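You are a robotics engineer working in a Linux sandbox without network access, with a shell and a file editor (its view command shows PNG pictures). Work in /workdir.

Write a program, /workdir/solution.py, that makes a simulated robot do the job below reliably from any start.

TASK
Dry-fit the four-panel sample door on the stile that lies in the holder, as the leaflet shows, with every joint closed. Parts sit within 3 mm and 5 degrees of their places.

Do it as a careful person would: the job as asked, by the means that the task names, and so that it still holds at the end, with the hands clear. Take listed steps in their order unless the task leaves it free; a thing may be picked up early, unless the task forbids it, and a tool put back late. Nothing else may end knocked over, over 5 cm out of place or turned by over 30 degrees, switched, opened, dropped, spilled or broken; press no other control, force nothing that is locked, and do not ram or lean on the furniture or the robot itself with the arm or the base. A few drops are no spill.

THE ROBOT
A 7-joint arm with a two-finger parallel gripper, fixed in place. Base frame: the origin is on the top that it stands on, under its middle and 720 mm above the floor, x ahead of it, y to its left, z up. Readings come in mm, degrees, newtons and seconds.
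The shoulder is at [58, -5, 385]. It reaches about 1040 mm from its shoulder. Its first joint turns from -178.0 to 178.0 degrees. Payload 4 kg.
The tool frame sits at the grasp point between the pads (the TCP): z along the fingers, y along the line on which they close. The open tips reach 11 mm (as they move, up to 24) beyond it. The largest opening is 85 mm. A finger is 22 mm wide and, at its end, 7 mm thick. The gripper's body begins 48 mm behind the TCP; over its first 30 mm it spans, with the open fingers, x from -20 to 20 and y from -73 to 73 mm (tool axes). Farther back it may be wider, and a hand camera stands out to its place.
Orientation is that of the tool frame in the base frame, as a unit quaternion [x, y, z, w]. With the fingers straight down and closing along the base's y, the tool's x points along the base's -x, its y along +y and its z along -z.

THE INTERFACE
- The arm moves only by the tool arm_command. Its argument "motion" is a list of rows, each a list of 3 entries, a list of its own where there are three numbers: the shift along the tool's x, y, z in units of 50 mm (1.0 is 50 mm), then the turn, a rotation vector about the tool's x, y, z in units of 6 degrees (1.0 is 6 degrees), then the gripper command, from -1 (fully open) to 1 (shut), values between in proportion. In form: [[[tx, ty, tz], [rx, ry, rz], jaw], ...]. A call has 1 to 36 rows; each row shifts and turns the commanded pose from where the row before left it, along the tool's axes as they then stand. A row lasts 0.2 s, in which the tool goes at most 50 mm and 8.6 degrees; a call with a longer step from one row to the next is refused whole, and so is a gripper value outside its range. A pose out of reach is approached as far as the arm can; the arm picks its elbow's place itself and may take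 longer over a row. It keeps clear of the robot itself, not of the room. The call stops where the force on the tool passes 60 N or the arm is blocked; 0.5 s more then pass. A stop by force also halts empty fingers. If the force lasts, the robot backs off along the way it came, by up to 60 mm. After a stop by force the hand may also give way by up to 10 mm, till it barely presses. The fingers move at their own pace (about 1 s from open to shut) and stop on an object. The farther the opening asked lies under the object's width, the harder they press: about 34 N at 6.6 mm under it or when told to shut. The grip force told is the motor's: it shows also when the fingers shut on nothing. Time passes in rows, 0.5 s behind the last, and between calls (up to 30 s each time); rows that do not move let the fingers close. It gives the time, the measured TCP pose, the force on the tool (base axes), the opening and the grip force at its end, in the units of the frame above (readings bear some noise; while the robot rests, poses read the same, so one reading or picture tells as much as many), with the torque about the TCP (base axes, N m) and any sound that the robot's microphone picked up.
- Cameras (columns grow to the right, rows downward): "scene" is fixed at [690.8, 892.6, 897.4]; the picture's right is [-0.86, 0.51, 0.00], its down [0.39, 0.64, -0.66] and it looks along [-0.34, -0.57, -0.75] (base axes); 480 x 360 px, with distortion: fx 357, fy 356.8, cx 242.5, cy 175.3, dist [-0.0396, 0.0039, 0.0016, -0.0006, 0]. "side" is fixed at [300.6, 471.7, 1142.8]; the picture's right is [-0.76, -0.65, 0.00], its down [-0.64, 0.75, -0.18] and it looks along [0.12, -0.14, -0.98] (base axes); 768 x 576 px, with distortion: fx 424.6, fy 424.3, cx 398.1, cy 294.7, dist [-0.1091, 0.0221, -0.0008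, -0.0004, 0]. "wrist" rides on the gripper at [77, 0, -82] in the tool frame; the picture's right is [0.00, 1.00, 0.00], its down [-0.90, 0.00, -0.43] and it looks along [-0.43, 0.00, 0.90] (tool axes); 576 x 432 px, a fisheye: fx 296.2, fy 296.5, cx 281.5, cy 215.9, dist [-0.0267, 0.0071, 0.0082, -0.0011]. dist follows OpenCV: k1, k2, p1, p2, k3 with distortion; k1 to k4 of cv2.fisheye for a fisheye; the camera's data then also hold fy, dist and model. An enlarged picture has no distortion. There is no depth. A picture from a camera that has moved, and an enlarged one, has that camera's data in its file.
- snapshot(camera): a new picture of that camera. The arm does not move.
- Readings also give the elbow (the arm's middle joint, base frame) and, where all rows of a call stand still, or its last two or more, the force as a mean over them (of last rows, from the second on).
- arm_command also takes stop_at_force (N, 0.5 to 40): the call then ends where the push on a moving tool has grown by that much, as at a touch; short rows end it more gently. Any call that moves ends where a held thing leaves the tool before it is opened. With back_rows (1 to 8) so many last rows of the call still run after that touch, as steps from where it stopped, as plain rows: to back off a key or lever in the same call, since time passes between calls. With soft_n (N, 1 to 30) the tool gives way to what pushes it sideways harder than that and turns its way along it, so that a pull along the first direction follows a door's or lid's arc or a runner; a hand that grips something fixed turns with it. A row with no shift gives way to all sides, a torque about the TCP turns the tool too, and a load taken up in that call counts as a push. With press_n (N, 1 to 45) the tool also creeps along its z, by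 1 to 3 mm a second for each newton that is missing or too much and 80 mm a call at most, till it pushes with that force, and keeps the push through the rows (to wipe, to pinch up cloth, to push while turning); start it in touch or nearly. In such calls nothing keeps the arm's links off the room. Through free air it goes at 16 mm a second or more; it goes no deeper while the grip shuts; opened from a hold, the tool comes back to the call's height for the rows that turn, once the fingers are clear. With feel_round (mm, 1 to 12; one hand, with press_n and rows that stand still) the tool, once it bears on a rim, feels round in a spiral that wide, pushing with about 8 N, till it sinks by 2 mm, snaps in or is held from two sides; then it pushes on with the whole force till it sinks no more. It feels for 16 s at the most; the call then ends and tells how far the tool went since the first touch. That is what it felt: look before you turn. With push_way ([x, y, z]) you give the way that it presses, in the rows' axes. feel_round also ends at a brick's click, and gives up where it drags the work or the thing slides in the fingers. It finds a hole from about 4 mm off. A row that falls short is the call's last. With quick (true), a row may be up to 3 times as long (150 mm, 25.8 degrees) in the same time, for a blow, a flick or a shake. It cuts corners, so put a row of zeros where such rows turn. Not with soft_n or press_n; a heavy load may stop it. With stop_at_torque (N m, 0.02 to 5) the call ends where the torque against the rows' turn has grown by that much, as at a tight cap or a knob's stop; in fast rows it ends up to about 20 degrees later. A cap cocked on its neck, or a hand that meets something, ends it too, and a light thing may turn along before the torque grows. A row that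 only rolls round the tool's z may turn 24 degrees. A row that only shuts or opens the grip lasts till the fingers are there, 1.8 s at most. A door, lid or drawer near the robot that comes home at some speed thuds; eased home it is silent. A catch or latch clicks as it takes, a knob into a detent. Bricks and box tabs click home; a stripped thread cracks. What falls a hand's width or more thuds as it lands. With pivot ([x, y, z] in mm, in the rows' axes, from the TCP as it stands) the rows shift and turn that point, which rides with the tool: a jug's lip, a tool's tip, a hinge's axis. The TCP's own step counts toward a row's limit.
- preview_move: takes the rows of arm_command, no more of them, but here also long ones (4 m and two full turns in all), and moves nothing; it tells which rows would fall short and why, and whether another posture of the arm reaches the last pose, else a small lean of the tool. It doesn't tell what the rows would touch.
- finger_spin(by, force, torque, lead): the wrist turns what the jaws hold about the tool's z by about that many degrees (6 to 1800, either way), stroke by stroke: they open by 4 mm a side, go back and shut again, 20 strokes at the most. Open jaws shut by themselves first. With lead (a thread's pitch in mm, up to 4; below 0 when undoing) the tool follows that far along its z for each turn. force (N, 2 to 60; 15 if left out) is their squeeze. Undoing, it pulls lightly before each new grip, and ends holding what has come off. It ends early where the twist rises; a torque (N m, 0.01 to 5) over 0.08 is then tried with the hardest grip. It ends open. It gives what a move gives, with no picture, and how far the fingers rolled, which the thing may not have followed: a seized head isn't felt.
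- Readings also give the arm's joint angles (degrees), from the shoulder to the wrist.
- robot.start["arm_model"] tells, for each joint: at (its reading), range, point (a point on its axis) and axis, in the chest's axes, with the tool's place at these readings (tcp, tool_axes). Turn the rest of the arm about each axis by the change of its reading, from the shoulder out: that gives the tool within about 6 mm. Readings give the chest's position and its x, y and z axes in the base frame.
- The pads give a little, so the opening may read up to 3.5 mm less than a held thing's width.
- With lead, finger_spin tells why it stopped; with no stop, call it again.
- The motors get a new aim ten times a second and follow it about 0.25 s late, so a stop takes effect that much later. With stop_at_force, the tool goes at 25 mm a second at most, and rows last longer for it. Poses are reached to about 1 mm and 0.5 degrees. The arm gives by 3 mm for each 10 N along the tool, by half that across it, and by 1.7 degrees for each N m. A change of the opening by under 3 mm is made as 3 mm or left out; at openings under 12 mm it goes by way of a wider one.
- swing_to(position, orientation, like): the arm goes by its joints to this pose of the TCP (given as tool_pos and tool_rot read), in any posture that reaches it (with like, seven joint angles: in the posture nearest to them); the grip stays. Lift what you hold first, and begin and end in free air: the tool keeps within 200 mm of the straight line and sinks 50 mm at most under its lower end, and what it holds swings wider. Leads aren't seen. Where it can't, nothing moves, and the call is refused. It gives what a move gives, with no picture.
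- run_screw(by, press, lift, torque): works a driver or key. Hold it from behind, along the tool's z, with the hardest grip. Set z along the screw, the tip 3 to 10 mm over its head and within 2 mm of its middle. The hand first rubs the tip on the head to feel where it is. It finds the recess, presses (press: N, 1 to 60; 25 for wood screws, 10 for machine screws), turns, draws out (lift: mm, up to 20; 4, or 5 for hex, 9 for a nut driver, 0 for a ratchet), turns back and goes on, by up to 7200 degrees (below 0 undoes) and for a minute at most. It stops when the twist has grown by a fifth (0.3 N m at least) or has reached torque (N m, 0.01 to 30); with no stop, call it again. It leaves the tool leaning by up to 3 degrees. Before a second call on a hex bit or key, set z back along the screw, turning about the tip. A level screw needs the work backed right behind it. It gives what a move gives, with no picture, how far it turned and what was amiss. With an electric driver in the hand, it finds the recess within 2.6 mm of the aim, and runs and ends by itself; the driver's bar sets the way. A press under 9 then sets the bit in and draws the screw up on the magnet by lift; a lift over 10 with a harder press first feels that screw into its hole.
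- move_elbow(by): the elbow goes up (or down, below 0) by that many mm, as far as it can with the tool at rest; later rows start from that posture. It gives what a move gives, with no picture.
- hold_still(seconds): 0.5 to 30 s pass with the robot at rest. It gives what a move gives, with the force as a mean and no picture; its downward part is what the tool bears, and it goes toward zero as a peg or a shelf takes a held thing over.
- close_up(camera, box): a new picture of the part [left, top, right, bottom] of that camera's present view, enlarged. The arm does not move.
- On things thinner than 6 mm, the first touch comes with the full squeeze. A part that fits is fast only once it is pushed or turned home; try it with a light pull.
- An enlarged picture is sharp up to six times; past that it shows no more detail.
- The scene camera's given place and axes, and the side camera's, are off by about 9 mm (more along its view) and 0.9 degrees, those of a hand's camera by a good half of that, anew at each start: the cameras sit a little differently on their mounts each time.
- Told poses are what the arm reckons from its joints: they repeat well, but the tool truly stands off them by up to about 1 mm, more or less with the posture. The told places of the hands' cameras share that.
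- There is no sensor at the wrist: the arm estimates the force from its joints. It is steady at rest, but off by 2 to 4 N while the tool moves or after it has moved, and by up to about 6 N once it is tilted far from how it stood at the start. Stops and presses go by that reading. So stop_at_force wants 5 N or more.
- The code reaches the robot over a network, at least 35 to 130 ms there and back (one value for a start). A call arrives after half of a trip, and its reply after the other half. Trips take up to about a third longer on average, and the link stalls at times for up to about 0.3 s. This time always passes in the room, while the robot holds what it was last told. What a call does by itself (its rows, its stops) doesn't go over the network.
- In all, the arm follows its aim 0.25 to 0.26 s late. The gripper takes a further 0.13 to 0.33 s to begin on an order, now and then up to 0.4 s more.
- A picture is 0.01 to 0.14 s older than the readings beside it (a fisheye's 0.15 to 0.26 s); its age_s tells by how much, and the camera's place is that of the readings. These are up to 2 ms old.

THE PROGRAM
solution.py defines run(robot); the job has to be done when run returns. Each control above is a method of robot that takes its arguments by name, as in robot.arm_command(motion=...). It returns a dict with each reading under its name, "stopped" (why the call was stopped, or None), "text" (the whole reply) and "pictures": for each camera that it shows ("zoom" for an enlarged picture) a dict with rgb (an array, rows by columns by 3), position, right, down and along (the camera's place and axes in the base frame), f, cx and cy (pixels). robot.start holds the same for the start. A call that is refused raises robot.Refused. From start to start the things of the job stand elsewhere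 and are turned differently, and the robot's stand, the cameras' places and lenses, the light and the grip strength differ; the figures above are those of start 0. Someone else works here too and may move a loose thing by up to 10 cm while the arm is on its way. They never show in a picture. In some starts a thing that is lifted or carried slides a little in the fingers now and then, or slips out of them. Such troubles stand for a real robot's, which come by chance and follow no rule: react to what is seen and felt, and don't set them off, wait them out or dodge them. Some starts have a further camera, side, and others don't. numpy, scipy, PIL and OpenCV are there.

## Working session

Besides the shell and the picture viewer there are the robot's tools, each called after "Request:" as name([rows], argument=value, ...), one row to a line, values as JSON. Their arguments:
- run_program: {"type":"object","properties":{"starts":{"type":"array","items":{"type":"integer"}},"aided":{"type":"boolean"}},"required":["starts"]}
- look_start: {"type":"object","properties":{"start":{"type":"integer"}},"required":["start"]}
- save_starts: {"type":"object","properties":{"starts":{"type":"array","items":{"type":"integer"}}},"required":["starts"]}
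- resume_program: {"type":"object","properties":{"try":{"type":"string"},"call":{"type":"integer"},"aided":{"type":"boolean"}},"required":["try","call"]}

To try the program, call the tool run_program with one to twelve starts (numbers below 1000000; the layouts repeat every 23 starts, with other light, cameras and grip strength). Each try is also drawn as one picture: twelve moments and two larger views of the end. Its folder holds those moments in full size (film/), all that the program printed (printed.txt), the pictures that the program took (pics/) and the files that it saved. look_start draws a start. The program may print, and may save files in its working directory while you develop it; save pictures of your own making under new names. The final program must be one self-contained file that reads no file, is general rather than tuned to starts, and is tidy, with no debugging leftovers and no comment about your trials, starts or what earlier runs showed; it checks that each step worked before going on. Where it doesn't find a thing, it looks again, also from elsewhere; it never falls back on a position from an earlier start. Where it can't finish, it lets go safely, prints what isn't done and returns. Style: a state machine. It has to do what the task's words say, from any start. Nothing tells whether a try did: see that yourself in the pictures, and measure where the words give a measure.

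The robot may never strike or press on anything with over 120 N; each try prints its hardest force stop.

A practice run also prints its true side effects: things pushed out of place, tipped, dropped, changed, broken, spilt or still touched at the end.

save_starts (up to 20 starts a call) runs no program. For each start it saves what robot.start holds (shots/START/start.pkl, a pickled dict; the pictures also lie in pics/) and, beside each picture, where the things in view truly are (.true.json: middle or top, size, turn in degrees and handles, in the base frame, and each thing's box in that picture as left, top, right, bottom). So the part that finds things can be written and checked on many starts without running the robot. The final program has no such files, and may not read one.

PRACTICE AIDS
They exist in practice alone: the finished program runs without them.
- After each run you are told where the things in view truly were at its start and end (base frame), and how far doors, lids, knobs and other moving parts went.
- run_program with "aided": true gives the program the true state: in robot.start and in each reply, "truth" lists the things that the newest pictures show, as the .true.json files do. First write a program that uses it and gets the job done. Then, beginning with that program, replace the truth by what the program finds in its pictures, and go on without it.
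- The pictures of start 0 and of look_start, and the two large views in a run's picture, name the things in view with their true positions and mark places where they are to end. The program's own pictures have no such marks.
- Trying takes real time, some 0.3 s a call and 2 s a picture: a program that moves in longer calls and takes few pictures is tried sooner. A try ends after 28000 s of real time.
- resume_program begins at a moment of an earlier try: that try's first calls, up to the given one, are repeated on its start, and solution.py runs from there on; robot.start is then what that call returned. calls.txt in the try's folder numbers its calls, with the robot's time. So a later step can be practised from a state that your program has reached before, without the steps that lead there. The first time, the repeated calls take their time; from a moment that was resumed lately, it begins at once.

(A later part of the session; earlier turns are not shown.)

View /workdir/runs/055_start127/film.png

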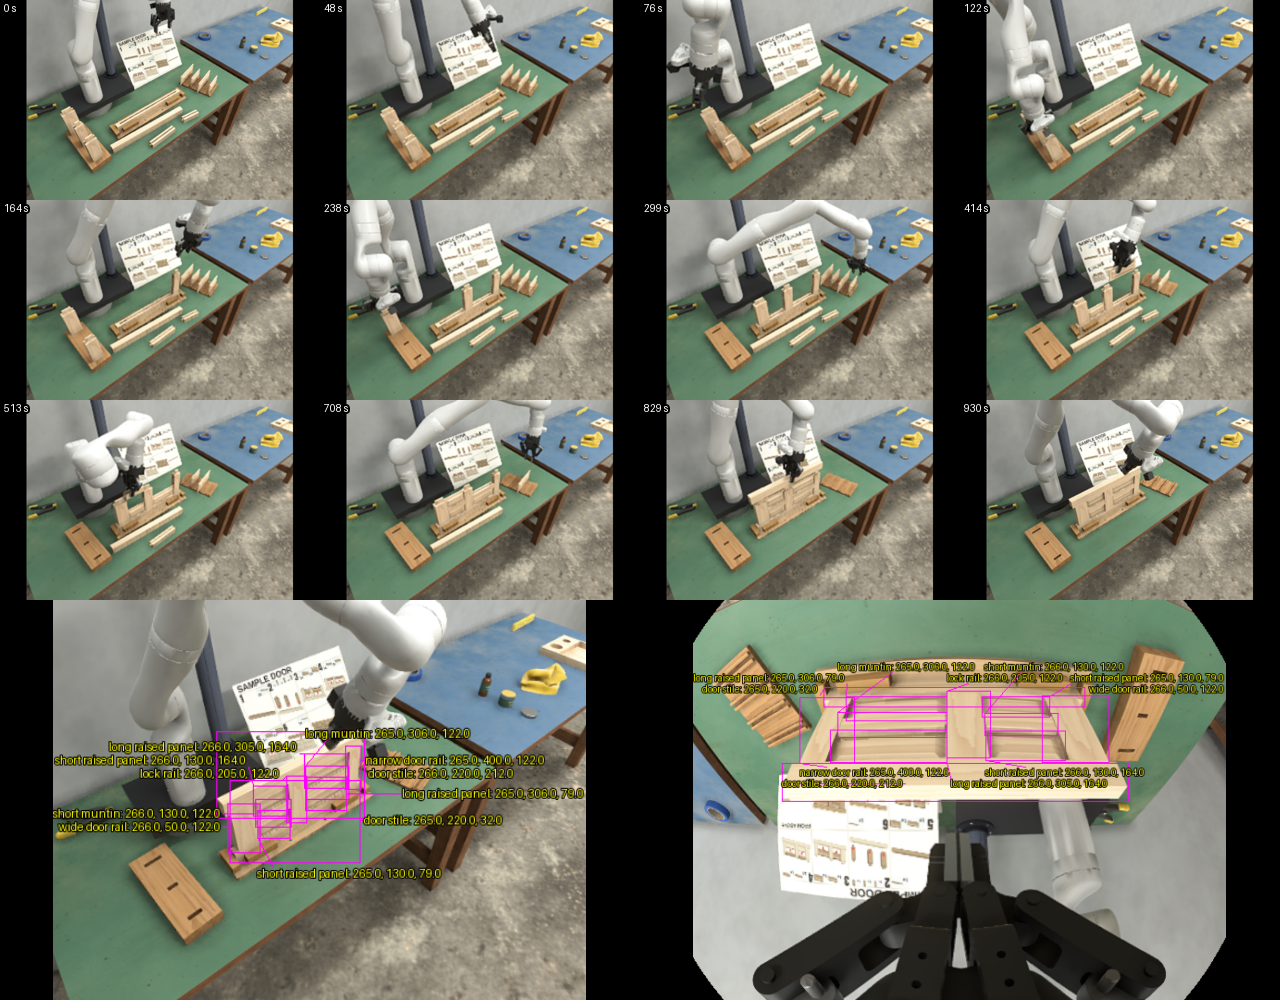

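```bash
cd /workdir && cat src/d_arm.py
```

```text
# ----------------------------------------------------------------------------
# The arm: reach, moves and pictures
# ----------------------------------------------------------------------------

class Trouble(Exception):
    """A step did not work out."""


class Arm:
    """The robot, with the pose that it was last told (aim) and the pose that it reads (pose)."""

    FULL_OPENING = 85.0

    def __init__(self, robot):
        self.robot = robot
        model = robot.start["arm_model"]
        shoulder, elbow, wrist = (np.array(model["point"][i]) for i in (1, 3, 5))
        self.shoulder = np.array([*model["point"][0][:2], shoulder[2]]) + robot.start["chest position"]
        self.links = norm(np.array([elbow - shoulder, wrist - elbow, model["tcp"] - wrist]))
        self.limits = np.array(model["range"])
        self.jaw = -1.0
        self.read(robot.start)
        self.aim = self.pose
        self.lenses = {name: View(robot.start["pictures"][name]) for name in ("wrist", "scene")}
        self.camera = inverse(self.pose) @ self.lenses["wrist"].told
        self.mounts = {"wrist": np.eye(4)}      # how each calibrated camera sits, from its told pose
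        self.anchors = {}                       # shifts that make a camera agree with the place at hand

    def read(self, reply):
        self.reply = reply
        self.pose = pose_of(reply["tool_pos"], np.degrees(Rotation.from_quat(reply["tool_rot"]).as_rotvec()))
        self.force = np.array(reply.get("mean force", reply["wrist_force"]), float)
        self.opening = reply["gripper_width"]
        self.stopped = reply.get("stopped")

    # -- reach

    def wrist(self, tool):
        return tool[:3, 3] - self.links[2] * tool[:3, 2]

    def posture(self, tool):
        """Joint angles for a tool pose with the elbow up, and the room left to the joint limits."""
        upper, fore, _ = self.links
        x, y, z = self.wrist(tool) - self.shoulder
        cosine = (x * x + y * y + z * z - upper ** 2 - fore ** 2) / (2 * upper * fore)
        elbow = np.arccos(np.clip(cosine, -1, 1))
        base = np.arctan2(y, x)
        lift = np.arctan2(np.hypot(x, y), z) - np.arctan2(fore * np.sin(elbow), upper + fore * np.cos(elbow))
        base, lift, elbow = np.degrees([base, lift, elbow])
        rest = (spin(y=-lift - elbow) @ spin(z=-base) @ tool @ spin(z=180))[:3, :3]
        roll, pitch, turn = np.degrees([np.arctan2(rest[1, 2], rest[0, 2]), np.arccos(np.clip(rest[2, 2], -1, 1)),
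                                        np.arctan2(rest[2, 1], -rest[2, 0])])
        ease = max(min(110 - abs(roll), pitch - 12), 5)     # a wrist that is straight or bent back is a last choice
        if abs(roll) > 110:
            roll, pitch, turn = wrap(roll + 180), -pitch, wrap(turn + 180)
        joints = np.array([base, lift, 0, elbow, -roll, pitch, -turn])
        room = np.minimum(joints - self.limits[:, 0], self.limits[:, 1] - joints)
        return joints, min(*room[[1, 5, 6]], 110 + base, 98 - base, lift + 8, elbow - 22, 2.5 * room[3], ease,
                           self.limits[6, 1] - abs(turn + roll) * (pitch < 25))

    def room(self, *tools):
        return min(self.posture(tool)[1] for tool in tools)

    def eased(self, tool):
        """The pose, drawn toward the base or turned where the arm would have to stretch or overbend its wrist."""
        for _ in range(15):
            offset = self.wrist(tool) - self.shoulder
            most = np.sqrt(max((0.98 * self.links[:2].sum()) ** 2 - offset[2] ** 2, 0))
            tool = shift(*offset[:2] * min(most / norm(offset[:2]) - 1, 0)) @ tool
            if abs(self.posture(tool)[0][5]) < self.limits[5, 1] - 2:
                break
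            axis = np.cross(tool[:3, 2], np.subtract(*self.forearm(tool)[:2])) @ tool[:3, :3]
            tool = tool @ spin(*(2 * axis / norm(axis)))
        return tool

    def forearm(self, tool):
        """Points along the forearm, from the wrist on."""
        base, lift, _, elbow = self.posture(tool)[0][:4]
        return self.wrist(tool) - np.outer((0, 70, 140, 210), (spin(z=base) @ spin(y=lift + elbow))[:3, 2])

    def bearing(self, point):
        return float(np.degrees(np.arctan2(*(np.asarray(point)[:2] - self.shoulder[:2])[::-1])))

    def way_to(self, goal, step, turn):
        """Poses from here to the goal, in which the hand keeps off the base and the wrist never winds up."""
        def describe(tool, roll):
            swing = np.cross((0, 0, -1), tool[:3, 2])
            swing *= tilt_of(tool) / max(norm(swing), 1e-9)
            wound = self.bearing(self.wrist(tool)) + roll
            return np.r_[tool[:3, 3], swing[:2], wound + wrap(yaw_of(spin(*-swing) @ tool) - wound)]

        def offsets(tool):
            return np.array([tool[:2, 3], self.wrist(tool)[:2]]) - self.shoulder[:2]

        start = describe(self.aim, self.reply["joint angles"][6])
        end = describe(goal, self.posture(goal)[0][6])
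        nearest = np.min([norm(offsets(self.aim)), norm(offsets(goal)), (200, 260)], 0)
        most_back = min(self.posture(self.aim)[0][1], self.posture(goal)[0][1], 0) - 2
        count = int(np.ceil(max(norm((end - start)[:3]) / step, norm((end - start)[3:]) / turn, 1)))
        poses = []
        for x, y, z, *swing, yaw in np.linspace(start, end, count + 1)[1:]:
            tool = shift(x, y, z) @ spin(*swing) @ hand_down(yaw)
            points = offsets(tool)
            outward = points[0] / norm(points[0])
            short = np.maximum(nearest ** 2 - norm(points) ** 2, 0)
            push = (np.sqrt((points @ outward) ** 2 + short) - np.abs(points @ outward)).max()
            while self.posture(shift(*(push * outward)) @ tool)[0][1] < most_back:
                push += 10
            poses.append(shift(*(push * outward)) @ tool)
        return poses

    def looking_at(self, point, yaw, lean, distance, ahead=0.0):
        """The tool pose that has the point this far from the camera, so many degrees above its axis."""
        tool = hand_down(yaw, lean)
        sight = apply(tool @ self.camera @ spin(x=ahead), (0, 0, distance))
        return shift(*(point - sight)) @ tool

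    # -- moves

    def follow(self, poses, step=30.0, turn=6.0, rest=1, **options):
        """Go through the poses in straight rows; False if a call was stopped on the way."""
        rows, last = [], self.aim
        for goal in poses:
            start, twist = last, between(last, goal)
            count = int(np.ceil(max(norm(twist[:3]) / step, norm(twist[3:]) / turn, 1e-6)))
            for k in range(1, count + 1):
                pose = start @ from_twist(twist * k / count)
                rows.append((between(last, pose), pose))
                last = pose
        rows += [(np.zeros(6), last)] * rest
        for first in range(0, len(rows), 36):
            batch = rows[first:first + 36]
            motion = [[(t[:3] / 50).tolist(), (t[3:] / 6).tolist(), self.jaw] for t, _ in batch]
            self.read(self.robot.arm_command(motion=motion, **options))
            self.aim = batch[-1][1]
            error = between(self.aim, self.pose)
            if self.stopped or norm(error[:3]) > 15 or norm(error[3:]) > 5:
                self.aim = self.pose
                return False
        return True

    def move(self, *poses, **options):
        """Go through free air; being stopped is trouble."""
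        if not self.follow(poses, **options):
            note("SHORT", between(poses[-1], self.pose).round(1), self.force, self.stopped)
            raise Trouble(f"the arm stopped short: {self.stopped or 'it could not follow'}")
        error = between(self.aim, self.pose)
        drift = np.r_[0.3 * error[:3] if norm(error[:3]) < 1.2 else 0.8 * error[:3],
                      error[3:] * (norm(error[3:]) > 0.8)]
        self.aim = self.aim @ from_twist(drift)

    def raise_elbow(self):
        """Bring the elbow back up where it has swung out sideways."""
        lift = self.posture(self.aim)[0][1]
        sunk = self.shoulder[2] + self.links[0] * np.cos(np.radians(lift)) - self.reply["elbow"][2]
        if abs(self.reply["joint angles"][2]) > 18 and lift > 15:
            self.read(self.robot.move_elbow(by=float(max(sunk, 0) + 50)))
            note("elbow", sunk, self.reply["joint angles"], self.stopped, between(self.aim, self.pose))

    def free_elbow(self):
        """Reach outward if the elbow is hemmed in by the top of the robot's post."""
        x, y, z = self.reply["elbow"]
        if x < 115 and y > 115 and z > 760:
            outward = apply(spin(z=self.bearing(self.aim[:3, 3])), (90, 0, 15))
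            self.follow([shift(*outward) @ self.aim], step=10, stop_at_force=12)
            note("freed", (x, y, z), self.reply["elbow"], self.reply["joint angles"], self.stopped)
            self.raise_elbow()

    def far_from(self, tool, base_or_hand=60.0):
        """Whether the joints are far from the usual posture at a pose."""
        joints, room = self.posture(tool)
        slack = (base_or_hand, 60, 60, 120, 120, 120, 2 * base_or_hand)
        return room > 0 and (np.abs(joints - self.reply["joint angles"]) > slack).any()

    def swing(self, tool):
        """Go by the joints to a pose, and to the usual posture there; stay where there is no such way."""
        self.free_elbow()
        try:
            self.read(self.robot.swing_to(position=tool[:3, 3].tolist(), like=self.posture(tool)[0].tolist(),
                                          orientation=Rotation.from_matrix(tool[:3, :3]).as_quat().tolist()))
        except self.robot.Refused:
            note("swing refused")
            return
        note("swing", self.posture(tool)[0], self.reply["joint angles"], self.stopped, between(tool, self.pose))
        self.aim = self.pose
        if self.stopped:
            raise Trouble(f"the arm stopped short: {self.stopped}")

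    def wait(self, seconds):
        self.read(self.robot.hold_still(seconds=seconds))

    def set_jaw(self, opening):
        """The opening that the fingers take during the next move."""
        self.jaw = float(np.clip(1 - 2 * opening / self.FULL_OPENING, -1, 1))

    def grip(self, opening):
        self.set_jaw(opening)
        self.follow([], rest=4)

    # -- pictures

    def snapshot(self, camera="wrist"):
        return self.placed(View(self.robot.snapshot(camera=camera)["pictures"][camera]), camera)

    def close_up(self, points, margin=10.0, camera="wrist"):
        """An enlarged picture round some points."""
        lens = self.lenses[camera]
        if camera == "wrist":
            lens.told = self.pose @ self.camera
        frame = self.placed(lens, camera).frame(points, margin)
        return self.placed(View(self.robot.close_up(camera=camera, box=frame)["pictures"]["zoom"]), camera)

    def placed(self, view, camera):
        """The view with its camera's true pose, and with the hand in its way."""
        view.pose = self.anchors.get(camera, np.eye(4)) @ view.told @ self.mounts.get(camera, np.eye(4))
        view.hand = self.pose
        view.blockers = [(hand_shape(round(self.opening), with_camera=camera != "wrist"), self.pose, 1.0)]
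        return view
```

```bash
cd /workdir && cat build.sh; sh build.sh; cat src/h_job.py
```

```text
cd /workdir; cat src/[a-z]_*.py dev/note.py "$@" > solution.py; python3 -m pyflakes solution.py 2>/dev/null; python3 -c "import solution"


# ----------------------------------------------------------------------------
# The job
# ----------------------------------------------------------------------------

State = enum.Enum("State", "FIND_DOOR CALIBRATE SURVEY HUNT CHOOSE MAKE_ROOM DRAG APPROACH GRASP CARRY ALIGN ENTER "
                           "BACK_OFF LOWER RELEASE INSPECT PRESS PARK SET_DOWN RECOVER GIVE_UP CLEAR END")


class Job:
    """The state machine: each state is the method of that name and returns the next state."""

    HAND_HEIGHT = 245.0     # of the empty hand over the bench while it travels
    CLEAR_HEIGHT = 325.0    # and where it may swing freely
    CARRY_HEIGHT = 65.0     # least height of a carried part
    HOVER = 22.0            # of a part over its first opening
    OPEN_JOINT = 1.8        # a joint that gapes by more is pressed home
    NUDGES = ((0, 0), (0.8, 0), (0, 0), (1.6, 0), (0.3, 1), (0.3, -1),      # offsets along and across the door to
              (-0.9, 0), (0, 1.8), (0, -1.8), (-2, 0), (2.5, 0))            # try in turn where a part does not go in
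    LOOKOUTS = ((0, -40), (-90, 110), (80, -130), (40, 40))
    MOST_TRIES = 30

    def __init__(self, robot):
        self.robot = robot
        self.arm = Arm(robot)
        self.bench = Bench()
        self.part = self.plan = self.steering = None
        self.felt_gap = np.inf
        self.free_end = 1       # the end of the part that went down when its other end last caught
        self.tries = collections.Counter()

    def run(self):
        state = State.FIND_DOOR
        while state is not State.END:
            if self.count(state) > self.MOST_TRIES and state not in (State.GIVE_UP, State.CLEAR):
                state = State.GIVE_UP
            note("==", state.name, self.part.name if self.part else "", self.arm.reply["t"], self.arm.reply["joint angles"])
            try:
                state = getattr(self, state.name.lower())()
            except Exception as trouble:    # a failed check, a refused call or a fit that broke down
                note("TROUBLE", repr(trouble), trouble=trouble)
                print(f"{state.name}: {trouble}")
                state = {State.GIVE_UP: State.CLEAR, State.CLEAR: State.END}.get(state, State.RECOVER)
        left = ", ".join(part.name for part in self.bench.loose())
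        print(f"Not done, still to fit: {left}." if left else "The door is fitted, with every joint closed.")

    def count(self, event):
        """How often this has now happened with the present part."""
        self.tries[event, self.part] += 1
        return self.tries[event, self.part]

    def carrying(self):
        return self.part is not None and self.part.held is not None

    # -- getting about and looking

    def hand_points(self):
        return hand_shape(round(self.arm.opening)).points

    def travel(self, goal, step=30.0):
        """Go up, over everything on the way and down to the goal; a carried part stays as low as it can."""
        arm, body = self.arm, self.hand_points()
        arm.anchors = {}
        if self.carrying():
            relief, floor = Relief(self.bench.things(self.part)), self.CARRY_HEIGHT
            body = np.vstack([body, apply(self.part.held, self.part.shape.points)])
            way = arm.way_to(at_height(goal, arm.aim[2, 3]), 0.8 * step, 5.5)
            way = [arm.aim, *map(self.off_the_robot, way[:-1]), way[-1]]
        else:
            relief, floor = Relief(self.bench.things()), self.HAND_HEIGHT
            if arm.far_from(self.aloft(goal), 30):
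                arm.move(self.aloft(arm.aim), step=step)
                arm.swing(self.aloft(goal))
            way = [arm.aim] + arm.way_to(goal, 0.9 * step, 7.5)
        heights = np.array([tool[2, 3] + relief.lift(apply(tool, body), floor) for tool in way])
        for _ in range(3 if self.carrying() and self.part.kind == "stile" else 1):
            heights = np.maximum(heights, np.r_[heights[1:], 0])
        heights = np.maximum.accumulate(heights) if self.carrying() else np.maximum(heights, np.r_[0, heights[:-1]])
        way = [*map(arm.eased, map(at_height, way, heights)), goal]
        turn = abs(arm.posture(goal)[0][6] - arm.reply["joint angles"][6])
        for leg in np.array_split(way, min(1 + turn // 90, len(way))):      # the elbow drifts as the hand turns
            arm.move(*leg, step=step, turn=8)
            arm.raise_elbow()

    def off_the_robot(self, tool):
        """The pose, moved outward till the carried part is clear of the robot."""
        part, outward = self.part, apply(spin(z=self.arm.bearing(tool[:3, 3])), (5, 0, 0))
        while clearance(part.shape, at_height(tool @ part.held, 250), [(ROBOT_POSTS, np.eye(4))], 20) < 20:
            tool = shift(*outward) @ tool
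        return tool

    def aloft(self, tool):
        """The pose raised, if need be, to where the hand may swing freely."""
        tops = [apply(pose, shape.corners())[:, 2].max() for shape, pose in self.bench.things()]
        height = max(self.CLEAR_HEIGHT, max(tops) + 60)
        return self.arm.eased(raised(tool, max(height - apply(tool, self.hand_points())[:, 2].min(), 0)))

    def rise(self):
        """Take the empty hand up, well clear of everything, and the arm to its usual posture."""
        self.arm.move(self.aloft(self.arm.aim))
        if self.arm.far_from(self.arm.aim):
            self.arm.swing(self.arm.aim)

    def look_from(self, *tools):
        """Go to the first of these poses that is well within reach, and stay over the things there."""
        relief = Relief(self.bench.things())
        tools = [raised(tool, relief.lift(apply(tool, self.hand_points()))) for tool in tools]
        tool = max(tools, key=lambda tool: min(self.arm.room(tool), 10))
        if self.arm.room(tool) < 0:
            return False
        self.travel(tool, step=45)
        return True

    def overlook(self, points):
        """Pictures of the bench round some points, from high up."""
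        arm, views = self.arm, []
        for point in points:
            yaws = [arm.bearing(point) + turn for turn in (0, -45, 45, -90, 90)]
            targets = [apply(spin(z=yaw), (40, 0, 0)) + (*point[:2], 0) for yaw in yaws]
            if self.look_from(*(arm.looking_at(target, yaw, lean, 500, 25 - lean)
                                for target, yaw in zip(targets, yaws) for lean in (12, 20, 28, 2, -8))):
                views.append(arm.snapshot())
        return views

    def look_round(self, point, radius):
        """Enlarged pictures of a place from all the sides that the arm can get to."""
        arm, views = self.arm, []
        for turn, leans in ((-90, (-3, 8, 18)), (0, (-3, 8, 18)), (0, (35, 25)), (90, (-3, 8, 18))):
            yaw = arm.bearing(point) + turn
            if self.look_from(*(arm.looking_at(point, yaw, lean, 370, 8 + max(lean - 20, 0)) for lean in leans)):
                views.append(arm.close_up(point + radius * np.vstack([np.eye(3), -np.eye(3)])))
        return views

    def measure(self, views, shape, guess, spread, *without, pivot=(0, 0, 0)):
        """Fit a shape among the other things."""
        fit = Fit(views, shape, guess, spread, self.bench.near(apply(guess, pivot), *without), pivot)
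        note("   fit", between(guess, fit.pose).round(2), "sup", fit.support.round(2), "seen", fit.seen.round(),
             "score", round(fit.score, 2), fit=fit)
        return fit

    def anchor(self, camera, views, shape, pose, spread, *without, pivot):
        """Shift a camera, till the hand next travels, so that it shows a thing where that is taken to be."""
        if self.carrying():
            without += (self.part,)
            for view in views:
                view.blockers.append((self.part.shape, view.hand @ self.part.held, 0.6))
        fit = self.measure(views, shape, pose, spread, *without, pivot=pivot)
        if fit.score < 0.6 or fit.count < 30:
            return False
        self.arm.anchors[camera] = pose @ inverse(fit.pose)
        for view in views:
            view.pose = self.arm.anchors[camera] @ view.pose
        return True

    # -- finding things

    def find_door(self):
        """Look for the holder in the fixed picture, or else all round with the hand camera."""
        if self.count("door") == 1:
            views = [self.arm.snapshot("scene")]
        else:
            views = self.overlook([apply(spin(z=yaw), (420, 0, 0)) for yaw in (-60, -20, 20, 60)])
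        for _, holder in Survey(views).candidates(HOLDER_OUTLINE, 3):
            views = self.overlook([apply(holder, (x, 0, 0)) for x in (-120, 120)])
            if self.bench.find_door(views, holder[:3, 3]):
                return State.CALIBRATE
        return State.FIND_DOOR if self.tries["door", None] < 3 else State.GIVE_UP

    def calibrate(self):
        """Find how the hand camera sits, and the door's exact place, from six views of its ends."""
        arm, bench = self.arm, self.bench
        sightings = []
        for x, turn, lean, distance in ((180, -80, 10, 230), (180, 0, 25, 420), (180, 80, 10, 330),
                                        (-170, 80, 10, 330), (-170, 0, -15, 420), (-170, -80, 10, 330)):
            point = apply(bench.door, (x, 0, 20))
            yaw = arm.bearing(point) + turn
            if self.look_from(*(arm.looking_at(point, yaw, lean + extra, distance) for extra in (0, -12, 12, -24))):
                sightings.append((arm.close_up(apply(bench.door, slab(120, 30, 0, 20, x))), (x, 0, 20)))
        guesses = [Fit([view], STILE_IN_HOLDER, bench.door, (5, 5, 5, 0.8, 0.8, 0.8), pivot=pivot).pose
                   for view, pivot in sightings]
        for spread in ((2, 0.6), (1.2, 0.2)):
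            fits = [self.measure([view], STILE, guess, np.repeat(spread, 3), STILE, pivot=pivot)
                    for (view, pivot), guess in zip(sightings, guesses)]
            mount, door, agreeing = calibrate([fit for fit in fits if min(fit.score, fit.support[0]) > 0.7], bench.door)
            note("mount", twist_of(mount).round(2), "door", twist_of(door).round(2), agreeing)
            guesses = [door] * len(sightings)
            for view, _ in sightings:
                view.pose = view.told @ mount
        if agreeing < 4:
            return State.FIND_DOOR
        arm.mounts["wrist"], bench.door, bench.calibrated = mount, door, True
        return State.SURVEY

    def survey(self):
        """Find the loose parts; each time that one stays missing, look from elsewhere."""
        x, y = self.LOOKOUTS[(self.tries[State.SURVEY, self.part] - 1) % len(self.LOOKOUTS)]
        views = self.overlook([apply(self.bench.door, (x + along, y, 0)) for along in (-380, -170, 0, 170, 380)])
        note("survey", job=self, views=views)
        self.bench.find_loose_parts(views)
        note([(p.name, None if p.pose is None else twist_of(p.pose).round(1).tolist()) for p in self.bench.loose()])
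        if "scene" not in self.arm.mounts:
            self.calibrate_scene()
        return State.HUNT if any(part.pose is None for part in self.bench.loose()) else State.CHOOSE

    def calibrate_scene(self):
        """Find how the fixed camera sits, from the things that the hand camera has found."""
        arm, door = self.arm, self.bench.door
        things, view = assembly(self.bench.things(ROBOT_PLATE, LEAFLET), 4.0), arm.snapshot("scene")
        eye = view.told[:3, 3]
        fit = Fit([view], things, np.eye(4), (9, 9, 9, 0.9, 0.9, 0.9), pivot=eye)
        note("scene coarse", fit.score, fit.count)
        views = [arm.close_up(apply(fit.pose @ door, slab(220, 200, -30, 60, x, -30)), 0, "scene")
                 for x in (-330, -110, 110, 330)]
        for spread in (5, 3):
            fit = Fit(views, things, fit.pose, np.repeat((spread, spread / 15), 3), pivot=eye)
        note("scene", twist_of(inverse(view.told) @ inverse(fit.pose) @ view.told), fit.score, fit.count)
        if fit.score > 0.65:
            arm.mounts["scene"] = inverse(view.told) @ inverse(fit.pose) @ view.told

    def hunt(self):
        """Find the parts that have fallen, wherever and however they lie; the largest first."""
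        bench = self.bench
        for part in sorted(bench.loose(), key=lambda part: -part.shape.high.prod()):
            searched = []
            while part.pose is None and len(searched) < 3:
                guesses = bench.guess_fallen(part, bench.survey, 1, searched=searched)
                if not guesses:
                    break
                searched.append(guesses[0][:3, 3])
                views = self.look_round(searched[-1], part.shape.high.max() + 45)
                note("hunt", part.name, twist_of(guesses[0]).round(), job=self, views=views)
                bench.find_fallen(part, views, searched[-1])
        return State.CHOOSE

    def choose(self):
        """Take up a part of the leaflet's next step that the hand can get at; first what lies astray."""
        loose = self.bench.loose()
        if not loose:
            return State.CLEAR
        due = [part for part in loose if part.step == loose[0].step]
        missing = next((part for part in due if part.pose is None), None)
        if missing and self.count("missing") < 3:
            if not missing.astray:
                return State.SURVEY
            self.part = missing     # it may have dropped into its seat
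            return State.INSPECT
        pairs = [(part, piece) for part in due for piece in loose
                 if piece.shape is part.shape and piece.pose is not None]
        for part, piece in sorted(pairs, key=lambda pair: (not pair[1].astray, pair[1].step)):
            part.change_places(piece)
            plan = Planner(self.arm, self.bench, part).plan()
            if plan:
                self.part, self.plan, part.pose = part, plan, plan.source
                return State.APPROACH
            note("no plan", part.name, twist_of(part.pose).round())
            part.change_places(piece)
        self.part = due[0]
        if self.count("stuck") > (10 if pairs else 3):
            return State.GIVE_UP
        if pairs and self.tries["stuck", self.part] % 2 == 0:
            self.part = pairs[self.tries["stuck", self.part] // 2 % len(pairs)][1]
            return State.MAKE_ROOM
        for part, piece in pairs:
            for doubtful in [piece] + self.bench.in_the_way(piece, self.bench.way_in(part), 0):
                doubtful.pose = None
        return State.SURVEY

    def make_room(self):
        """The hand can't get at the part or its seat: put what is in the way somewhere else."""
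        bench, stuck = self.bench, self.part
        blocked, on_seat = [(stuck.shape, stuck.pose)], bench.in_the_way(stuck, bench.way_in(stuck), 0)
        for other in on_seat + bench.in_the_way(stuck, blocked, 30):
            plan = Planner(self.arm, bench, other).removal(blocked + bench.way_in(stuck)[:1])
            if plan and self.count(other) < 3:
< truncated lines 277-376 >
... part.held)[2, :3])
        spread = np.r_[np.maximum(2 - 0.8 * closing, 4 * plumb), 2.5 * closing + (1 - closing) * (0.7 - 0.3 * plumb)]
        spread = np.minimum(spread, np.maximum(slide * spread, (1.2, 1.2, 1.2, 0.6, 0.6, 0.6)))
        pivot = apply(inverse(part.held), (0, 0, 5))
        fits = []
        for swing, sag in ((0, 0), (0, 10), (7, 4), (-7, 4), (15, 4), (-15, 4), (0, 20), (25, 4), (-25, 4)):
            guess = raised(tool @ shift(z=5) @ spin(y=swing) @ shift(z=-5) @ part.held, -sag)
            fits.append(self.measure([view], part.shape, guess, spread, part, pivot=pivot))
            if fits[-1].score > 0.72:
                break
        fit = max(fits, key=lambda fit: fit.score)
        if fit.score < 0.58:
            return False
        if "scene" in arm.anchors:
            views, fits = [view] + self.scene_views(fit.pose), []
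            for along in (0, 6, -6, 12, -12, 19, -19):
                fits.append(self.measure(views, part.shape, fit.pose @ shift(along), (1.5, 1, 1.5, 0.7, 1, 0.4), part))
                if fits[-1].support[0] > 0.55:
                    break
            both = max(fits, key=lambda fit: fit.score + fit.support[0])
            fit = both if both.score > min(0.72, fit.score - 0.05) else fit
        part.pose, part.held = fit.pose, inverse(tool) @ fit.pose
        note("   in hand", twist_of(grip.pose @ part.held).round(2))
        return True

    def scene_views(self, pose, below=0.0):
        """Enlarged pictures from the fixed camera of the part in some pose, and of what is round and below it."""
        corners = apply(pose, self.part.shape.corners() * 1.1)
        halves = [corners[:4], corners[4:]] if self.part.kind == "stile" else [corners]
        return [self.arm.close_up(np.vstack([half, half - (0, 0, below)]), 6, "scene") for half in halves]

    # -- carrying and fitting

    def gates(self):
        """The heights over its place at which the part has to find an opening."""
        return {"seat": self.part.gates, "slot": [SLOT_TOP - SLOT_FLOOR], "spot": []}[self.plan.place.kind]

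    def clear_height(self):
        return self.part.clear if self.plan.place.kind == "seat" else sum(self.gates())

    def hover(self):
        """The tool pose that holds the part a little above all that is at its place."""
        return raised(self.plan.place.target, self.clear_height() + self.HOVER) @ inverse(self.part.held)

    def carry(self):
        self.travel(self.hover())
        return State.ALIGN

    def rail_views(self):
        """Pictures of the tops of the rails: the one ahead of the hand, or for the top stile all three."""
        part, arm, hover = self.part, self.arm, self.hover()
        camera, views = hover @ arm.camera, []
        rails = sorted(self.bench.rails(), key=lambda rail: norm(rail.pose[:2, 3] - camera[:2, 3]))
        if part.kind != "stile":
            rails = [max((rail for rail in rails if abs(rail.seat[0, 3] - part.seat[0, 3]) < 120),
                         key=lambda rail: (rail.pose[:3, 3] - hover[:3, 3]) @ hover[:3, 0])]
        for rail in rails:
            if part.kind == "stile":
                top = apply(rail.pose, (0, 0, 80))
                rays = [camera[:3, :3] @ (side * 0.4, -0.12, 1) for side in (-1, 1)]
                tools = [shift(*(top - camera[:3, 3] - ray * (top[2] - camera[2, 3]) / ray[2])) @ hover
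                         for ray in rays]
                arm.move(max(tools, key=lambda tool: min(arm.room(tool), 10)), rest=2)
            views.append(arm.close_up(apply(rail.pose, slab(RAIL_WIDTH[rail.size], THICK, 50, 94))))
        if part.kind == "stile":
            arm.move(hover)
        return views

    def sight_place(self):
        """Set both cameras right on what the part is to go into; False if neither shows it."""
        part, arm, bench, place = self.part, self.arm, self.bench, self.plan.place
        mouth = place.site[:3, 3] + (0, 0, self.gates()[0])
        if place.kind == "slot":
            shape, pose, same = STAND, bench.fixtures[STAND], [STAND]
            views = [arm.close_up(apply(place.site, slab(150, 130, -12, 8)))]
        elif part.kind == "rail":
            shape, pose, same = STILE, bench.door, [STILE]
            mortise = slab(RAIL_WIDTH[part.size] + 50, THICK, -10, 10)
            views = [arm.close_up(mouth + apply(spin(z=yaw_of(pose)), mortise))]
        else:
            shape, pose, same, views = RAIL_TOPS, bench.door, bench.rails(), self.rail_views()
        yaw = 0.7 if place.kind == "slot" else 0.3 if part.kind == "stile" else 0.05
        spread, pivot = (1.5, 1.5, 0.6, 0.1, 0.05, yaw), apply(inverse(pose), mouth)
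        self.anchor("wrist", views, shape, pose, spread, *same, pivot=pivot)
        if "scene" in arm.mounts:
            views = self.scene_views(raised(place.target, self.gates()[0] + 25), 55)
            if shape is RAIL_TOPS:
                shape, same, spread = FRAME, same + [STILE], (1.5, 1.5, 0.6, 0.4, 0.05, yaw)
            self.anchor("scene", views, shape, pose, spread, *same, pivot=pivot)
        return bool(arm.anchors)

    def align(self):
        """See the part and its place with the hand turned as it now is, and square the part up over it."""
        part, place = self.part, self.plan.place
        self.arm.anchors = {}
        if not self.look_in_hand():
            return State.SET_DOWN
        if place.kind != "spot":
            if self.sight_place():
                self.look_in_hand()
            elif self.count("unseen") > 3:
                return State.SET_DOWN
        along, across = self.NUDGES[self.tries["blocked", part] % len(self.NUDGES)]
        along *= self.free_end
        if part.kind == "panel":    # only the end under the hand lets itself be guided in
            along += 0.35 * place.site[:3, 0] @ self.hover()[:3, 0]
        self.steering = Steering(self.arm, part, self.plan.grip, place, (along, across))
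        self.steering.square_up(self.clear_height() + 12)
        return State.ENTER

    def enter(self):
        """Ease the part through its openings."""
        steering = self.steering
        for gate in self.gates():
            entered = steering.ease_in(gate)
            if entered and self.part.kind != "rail":
                self.look_in_hand(0.5)
                entered = steering.higher_end() < gate - (1.0 if "scene" in self.arm.anchors else 0.0)
                note("   higher end", round(steering.higher_end() - gate, 2), steering.misfit())
            if not entered:
                note("BLOCKED at", steering.misfit().round(2), gate, self.arm.force)
                self.tries["no mortise", self.part] += gate < TENON
                return State.BACK_OFF
        return State.LOWER

    def back_off(self):
        """The part is held up: lift it and try a little to one side, or in the end take it anew."""
        part, steering = self.part, self.steering
        turn = self.count("blocked") % len(self.NUDGES)
        if turn == 1:
            self.free_end = np.copysign(1, steering.misfit()[4])
        self.arm.follow([raised(self.arm.aim, self.clear_height() + self.HOVER - steering.height())], step=4)
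        if turn:
            return State.ALIGN
        if self.tries.pop(("no mortise", part)) > 5 and part.kind == "stile":
            part.held = part.held @ spin(z=180)     # its groove takes the tenons but no mortise does: it is reversed
        return State.PARK

    def lower(self):
        self.steering.aside *= self.part.tenoned
        self.steering.lower(self.plan.short, 12 if self.plan.place.kind == "seat" else 7)
        return State.RELEASE

    def let_go(self):
        arm = self.arm
        arm.follow([at_height(arm.aim, arm.pose[2, 3])], rest=0)
        arm.grip(min(self.plan.grip.width + 16, Arm.FULL_OPENING))
        self.part.pose, self.part.held = arm.pose @ self.part.held, None
        self.part.astray = True
        arm.move(withdrawn(arm.aim, 60), step=10)

    def release(self):
        self.let_go()
        return State.INSPECT if self.plan.place.kind == "seat" else State.CHOOSE

    # -- checking

    def find_in_door(self):
        """The pose of the part at or over its seat, if it shows there."""
        part, arm, bench = self.part, self.arm, self.bench
        seat = part.pose = bench.door @ part.seat
        shape, same = (STILE, [STILE]) if part.kind == "rail" else (FRAME, [STILE, *bench.rails()])
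        region = np.vstack([apply(seat, part.shape.corners() * 1.2), apply(bench.door, [(part.seat[0, 3], 0, 10)])])
        views, fits = [], []
        for sides, leans in (((90, -90, 0, 180), (20, 10, 30)), ((-90, 90), (-30, -20, -8)), ((-55, -125), (-30, -8))):
            if not self.look_from(*(arm.looking_at(seat[:3, 3], yaw_of(seat) + side, lean, 300, 5)
                                    for side in sides for lean in leans)):
                continue
            shots = {"wrist": [arm.close_up(region)]}
            if "scene" in arm.mounts:
                shots["scene"] = self.scene_views(seat, 25)
            fresh = [view for camera, new in shots.items()
                     if self.anchor(camera, new, shape, bench.door, (1, 1, 0.7, 0.1, 0.05, 0.05), *same,
                                    pivot=part.seat[:3, 3]) for view in new]
            views = fresh if len(fresh) > 1 else views + fresh
            for rise in np.arange(0, part.clear + 6, 12) if len(views) > 1 else ():
                fit = self.measure(views, part.shape, raised(seat, rise), (1, 0.7, 4, 0.4, 1, 0.3), part)
                fits += [fit] * bool(fit.covariance[2, 2] < 0.1)
                if fit.score > 0.82:
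                    break
            if any(fit.score > 0.78 for fit in fits):
                break
        best = max(fits, key=lambda fit: fit.score, default=None)
        note("in door", best and round(best.score, 2))
        if best is None or best.score < 0.7:
            return None
        return part.pose_in(best) if part.kind == "rail" else best.pose

    def inspect(self):
        """See that the part is home; else press it there, take it anew or go looking for it."""
        part = self.part
        part.pose, seat = self.find_in_door(), self.bench.door @ part.seat
        if part.pose is None:
            return State.SURVEY
        ends = apply(inverse(seat) @ part.pose, [(side * part.shape.high[0], 0, 0) for side in (-1, 1)])
        gap, felt, self.felt_gap = max(ends[:, 2].max(), -2 - ends[:, 2].min()), self.felt_gap, np.inf
        note("gap", ends[:, 2].round(1), "" if felt > 99 else round(felt, 1))
        if opposed(part.pose, seat):
            return State.CHOOSE
        if (gap < self.OPEN_JOINT and part.kind != "stile") or (felt < self.OPEN_JOINT and gap < TENON / 2):
            part.fitted, part.pose = True, self.bench.door @ part.seat
            return State.CHOOSE
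        if gap < part.gates[-1] - 2 and self.count("open joint") % 4:
            return State.PRESS
        return State.CHOOSE

    def press(self):
        """Push the part home with the shut fingers: the stile over both ends, the others toward their higher end."""
        part, half = self.part, self.part.shape.high[0]
        toward_higher_end = np.clip(part.pose[2, 0] * half, -0.6, 0.6) * half
        spots = {"stile": (RAIL_PLACE["wide"], RAIL_PLACE["narrow"]), "rail": (0,)}.get(part.kind, (toward_higher_end,))
        self.felt_gap = max(map(self.push_at, spots))
        return State.INSPECT

    def push_at(self, x):
        """Push on a point of the part's top; gives how high over its seat the fingers then feel it."""
        part, arm = self.part, self.arm
        top = part.shape.high[2]
        point = apply(part.pose, (x, 0, top))
        home = (self.bench.door @ part.seat)[2, 3] + top
        planner = Planner(arm, self.bench, part)
        tools = list(filter(planner.is_free, planner.touches((*point[:2], home))))
        if not tools:
            return np.inf
        tool = max(tools, key=lambda tool: min(arm.room(tool), 10))
        arm.set_jaw(0)
        self.travel(raised(tool, point[2] - home + 15))
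        arm.follow([raised(tool, -12)], step=5, stop_at_force=20)
        gap = arm.pose[2, 3] - tool[2, 3]
        note("felt", x, gap, tilt_of(tool), arm.force, arm.stopped)
        arm.move(raised(arm.aim, 40), step=10)
        return abs(gap)

    # -- when something goes wrong

    def park(self):
        """Put a part that will not go in down somewhere, so as to take it anew."""
        part, grip = self.part, self.plan.grip
        plan = Planner(self.arm, self.bench, part).parking(Grip(0, inverse(part.held), grip.axis, grip.width))
        if plan:
            self.plan = dataclasses.replace(self.plan, place=plan.place, short=0.0)
        return State.CARRY

    def set_down(self):
        """Lower the part, tilted as it is, onto the barest spot within reach, and let go."""
        part, arm = self.part, self.arm
        pose = arm.aim @ part.held
        x, y, _ = pose[:3, part.shape.high.argmax()]
        level = shift(*pose[:3, 3]) @ spin(z=np.degrees(np.arctan2(y, x)))
        corner = apply(inverse(level) @ pose, part.shape.corners()).max(0)
        spots = sorted(self.bench.free_spots(corner), key=operator.itemgetter(0))
        for (_, site), yaw in itertools.product(spots, (0, 180)):
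            tool = raised(site, corner[2]) @ spin(z=yaw) @ inverse(level) @ arm.aim
            if arm.room(tool, raised(tool, 250)) > 2 and clearance(hand_shape(85), tool, self.bench.things(part)) > 5:
                self.travel(raised(tool, 45))
                break
        arm.follow([at_height(arm.aim, 0)], step=5, stop_at_force=8)
        self.let_go()
        part.pose = None
        return State.SURVEY

    def recover(self):
        """Back off; carry on if the part is still in the fingers, else see where things now are."""
        part, arm = self.part, self.arm
        arm.wait(1.5)
        if self.carrying() and self.plan.grip.holds(arm.opening):
            arm.follow([raised(arm.aim, 25)], step=5, stop_at_force=25)
            arm.free_elbow()
            return State.CARRY if self.count("hitch") % 4 else State.SET_DOWN
        over_seat = self.carrying() and norm((self.bench.door @ part.seat - arm.pose @ part.held)[:2, 3]) < 25
        if self.carrying():
            part.last, part.known, part.held, part.astray = arm.pose @ part.held, False, None, True
        if self.plan is not None:
            arm.grip(self.plan.opening)
        arm.follow([arm.eased(withdrawn(arm.aim, 40))], step=10)
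        arm.free_elbow()
        self.rise()
        if not self.bench.calibrated:
            return State.FIND_DOOR
        return State.INSPECT if over_seat else State.SURVEY

    def give_up(self):
        if self.carrying():
            self.set_down()
        return State.CLEAR

    def clear(self):
        """Take the hand well clear of the door."""
        self.rise()
        return State.END


def run(robot):
    Job(robot).run()
```

Request:
run_program(starts=[127,134], aided=true)

```text
start 127: the program ran to its end; ended at 1238 s after 501 calls; force stops 0; side effects: pd rail lock on the floor; picture: runs/056_start127/film.png
truly, at the start (base frame, mm): door stile middle [360.0, 143.0, 20.0], turned 87.0 degrees; wide door rail middle [152.0, -158.0, 104.0], turned 95.0 degrees; lock rail middle [351.0, -142.0, 104.0], turned 95.0 degrees; narrow door rail middle [252.0, -150.0, 104.0], turned 95.0 degrees; short raised panel middle [359.0, 631.0, 47.0], turned 107.0 degrees; short raised panel middle [244.0, 595.0, 47.0], turned 107.0 degrees; short muntin middle [434.0, 364.0, 15.0], turned 82.0 degrees; long raised panel middle [302.0, 613.0, 47.0], turned 107.0 degrees; long raised panel middle [187.0, 577.0, 47.0], turned 107.0 degrees; long muntin middle [441.0, 165.0, 15.0], turned 92.0 degrees; door stile middle [265.0, 220.0, 32.0], turned 90.0 degrees; leaflet middle [-49.0, 463.0, 133.0], turned 91.0 degrees; panel stand middle [273.0, 604.0, 10.0], turned 107.0 degrees
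truly, at the end (base frame, mm): door stile middle [360.0, 143.0, 20.0], turned 87.0 degrees; wide door rail middle [266.0, 51.0, 122.0], turned 90.0 degrees; lock rail middle [708.0, -19.0, -707.0], turned -138.0 degrees; narrow door rail middle [265.0, 400.0, 122.0], turned 90.0 degrees; short raised panel middle [359.0, 631.0, 47.0], turned 107.0 degrees; short raised panel middle [244.0, 595.0, 47.0], turned 107.0 degrees; short muntin middle [434.0, 364.0, 15.0], turned 82.0 degrees; long raised panel middle [302.0, 613.0, 47.0], turned 107.0 degrees; long raised panel middle [187.0, 577.0, 47.0], turned 107.0 degrees; long muntin middle [441.0, 165.0, 15.0], turned 92.0 degrees; door stile middle [265.0, 220.0, 32.0], turned 90.0 degrees; leaflet middle [-49.0, 463.0, 133.0], turned 91.0 degrees; panel stand middle [273.0, 604.0, 10.0], turned 107.0 degrees
CARRY: the arm stopped short: stopped in row 6: the held thing left the tool; the commanded pose is now the measured one
SURVEY: the arm stopped short: the arm was blocked (arm near the robot's body); the commanded pose is now the measured one
Not done, still to fit: lock rail (step 2), short panel (step 3), long panel (step 3), short muntin (step 4), long muntin (step 4), short panel (step 5), long panel (step 5), top stile (step 6).

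start 134: the program ran to its end; ended at 1083 s after 579 calls; force stops 0; side effects: none; picture: runs/056_start134/film.png
truly, at the start (base frame, mm): door stile middle [375.0, 299.0, 20.0], turned 90.0 degrees; wide door rail middle [217.0, -71.0, 104.0], turned 74.0 degrees; lock rail middle [410.0, -125.0, 104.0], turned 74.0 degrees; narrow door rail middle [314.0, -98.0, 104.0], turned 74.0 degrees; short raised panel middle [336.0, 639.0, 47.0], turned 91.0 degrees; short raised panel middle [216.0, 638.0, 47.0], turned 91.0 degrees; short muntin middle [426.0, 405.0, 15.0], turned 82.0 degrees; long raised panel middle [276.0, 639.0, 47.0], turned 91.0 degrees; long raised panel middle [156.0, 637.0, 47.0], turned 91.0 degrees; long muntin middle [428.0, 193.0, 15.0], turned 82.0 degrees; door stile middle [265.0, 270.0, 32.0], turned 90.0 degrees
truly, at the end (base frame, mm): door stile middle [265.0, 271.0, 212.0], turned 90.0 degrees; wide door rail middle [265.0, 100.0, 122.0], turned 90.0 degrees; lock rail middle [265.0, 255.0, 122.0], turned 90.0 degrees; narrow door rail middle [265.0, 450.0, 122.0], turned 90.0 degrees; short raised panel middle [265.0, 180.0, 164.0], turned -90.0 degrees; short raised panel middle [265.0, 180.0, 79.0], turned -90.0 degrees; short muntin middle [265.0, 181.0, 122.0], turned 90.0 degrees; long raised panel middle [265.0, 355.0, 164.0], turned 90.0 degrees; long raised panel middle [265.0, 356.0, 79.0], turned -90.0 degrees; long muntin middle [265.0, 356.0, 122.0], turned 90.0 degrees; door stile middle [265.0, 270.0, 32.0], turned 90.0 degrees
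GRASP: the part is not in the fingers as it should be
The door is fitted, with every joint closed.
```

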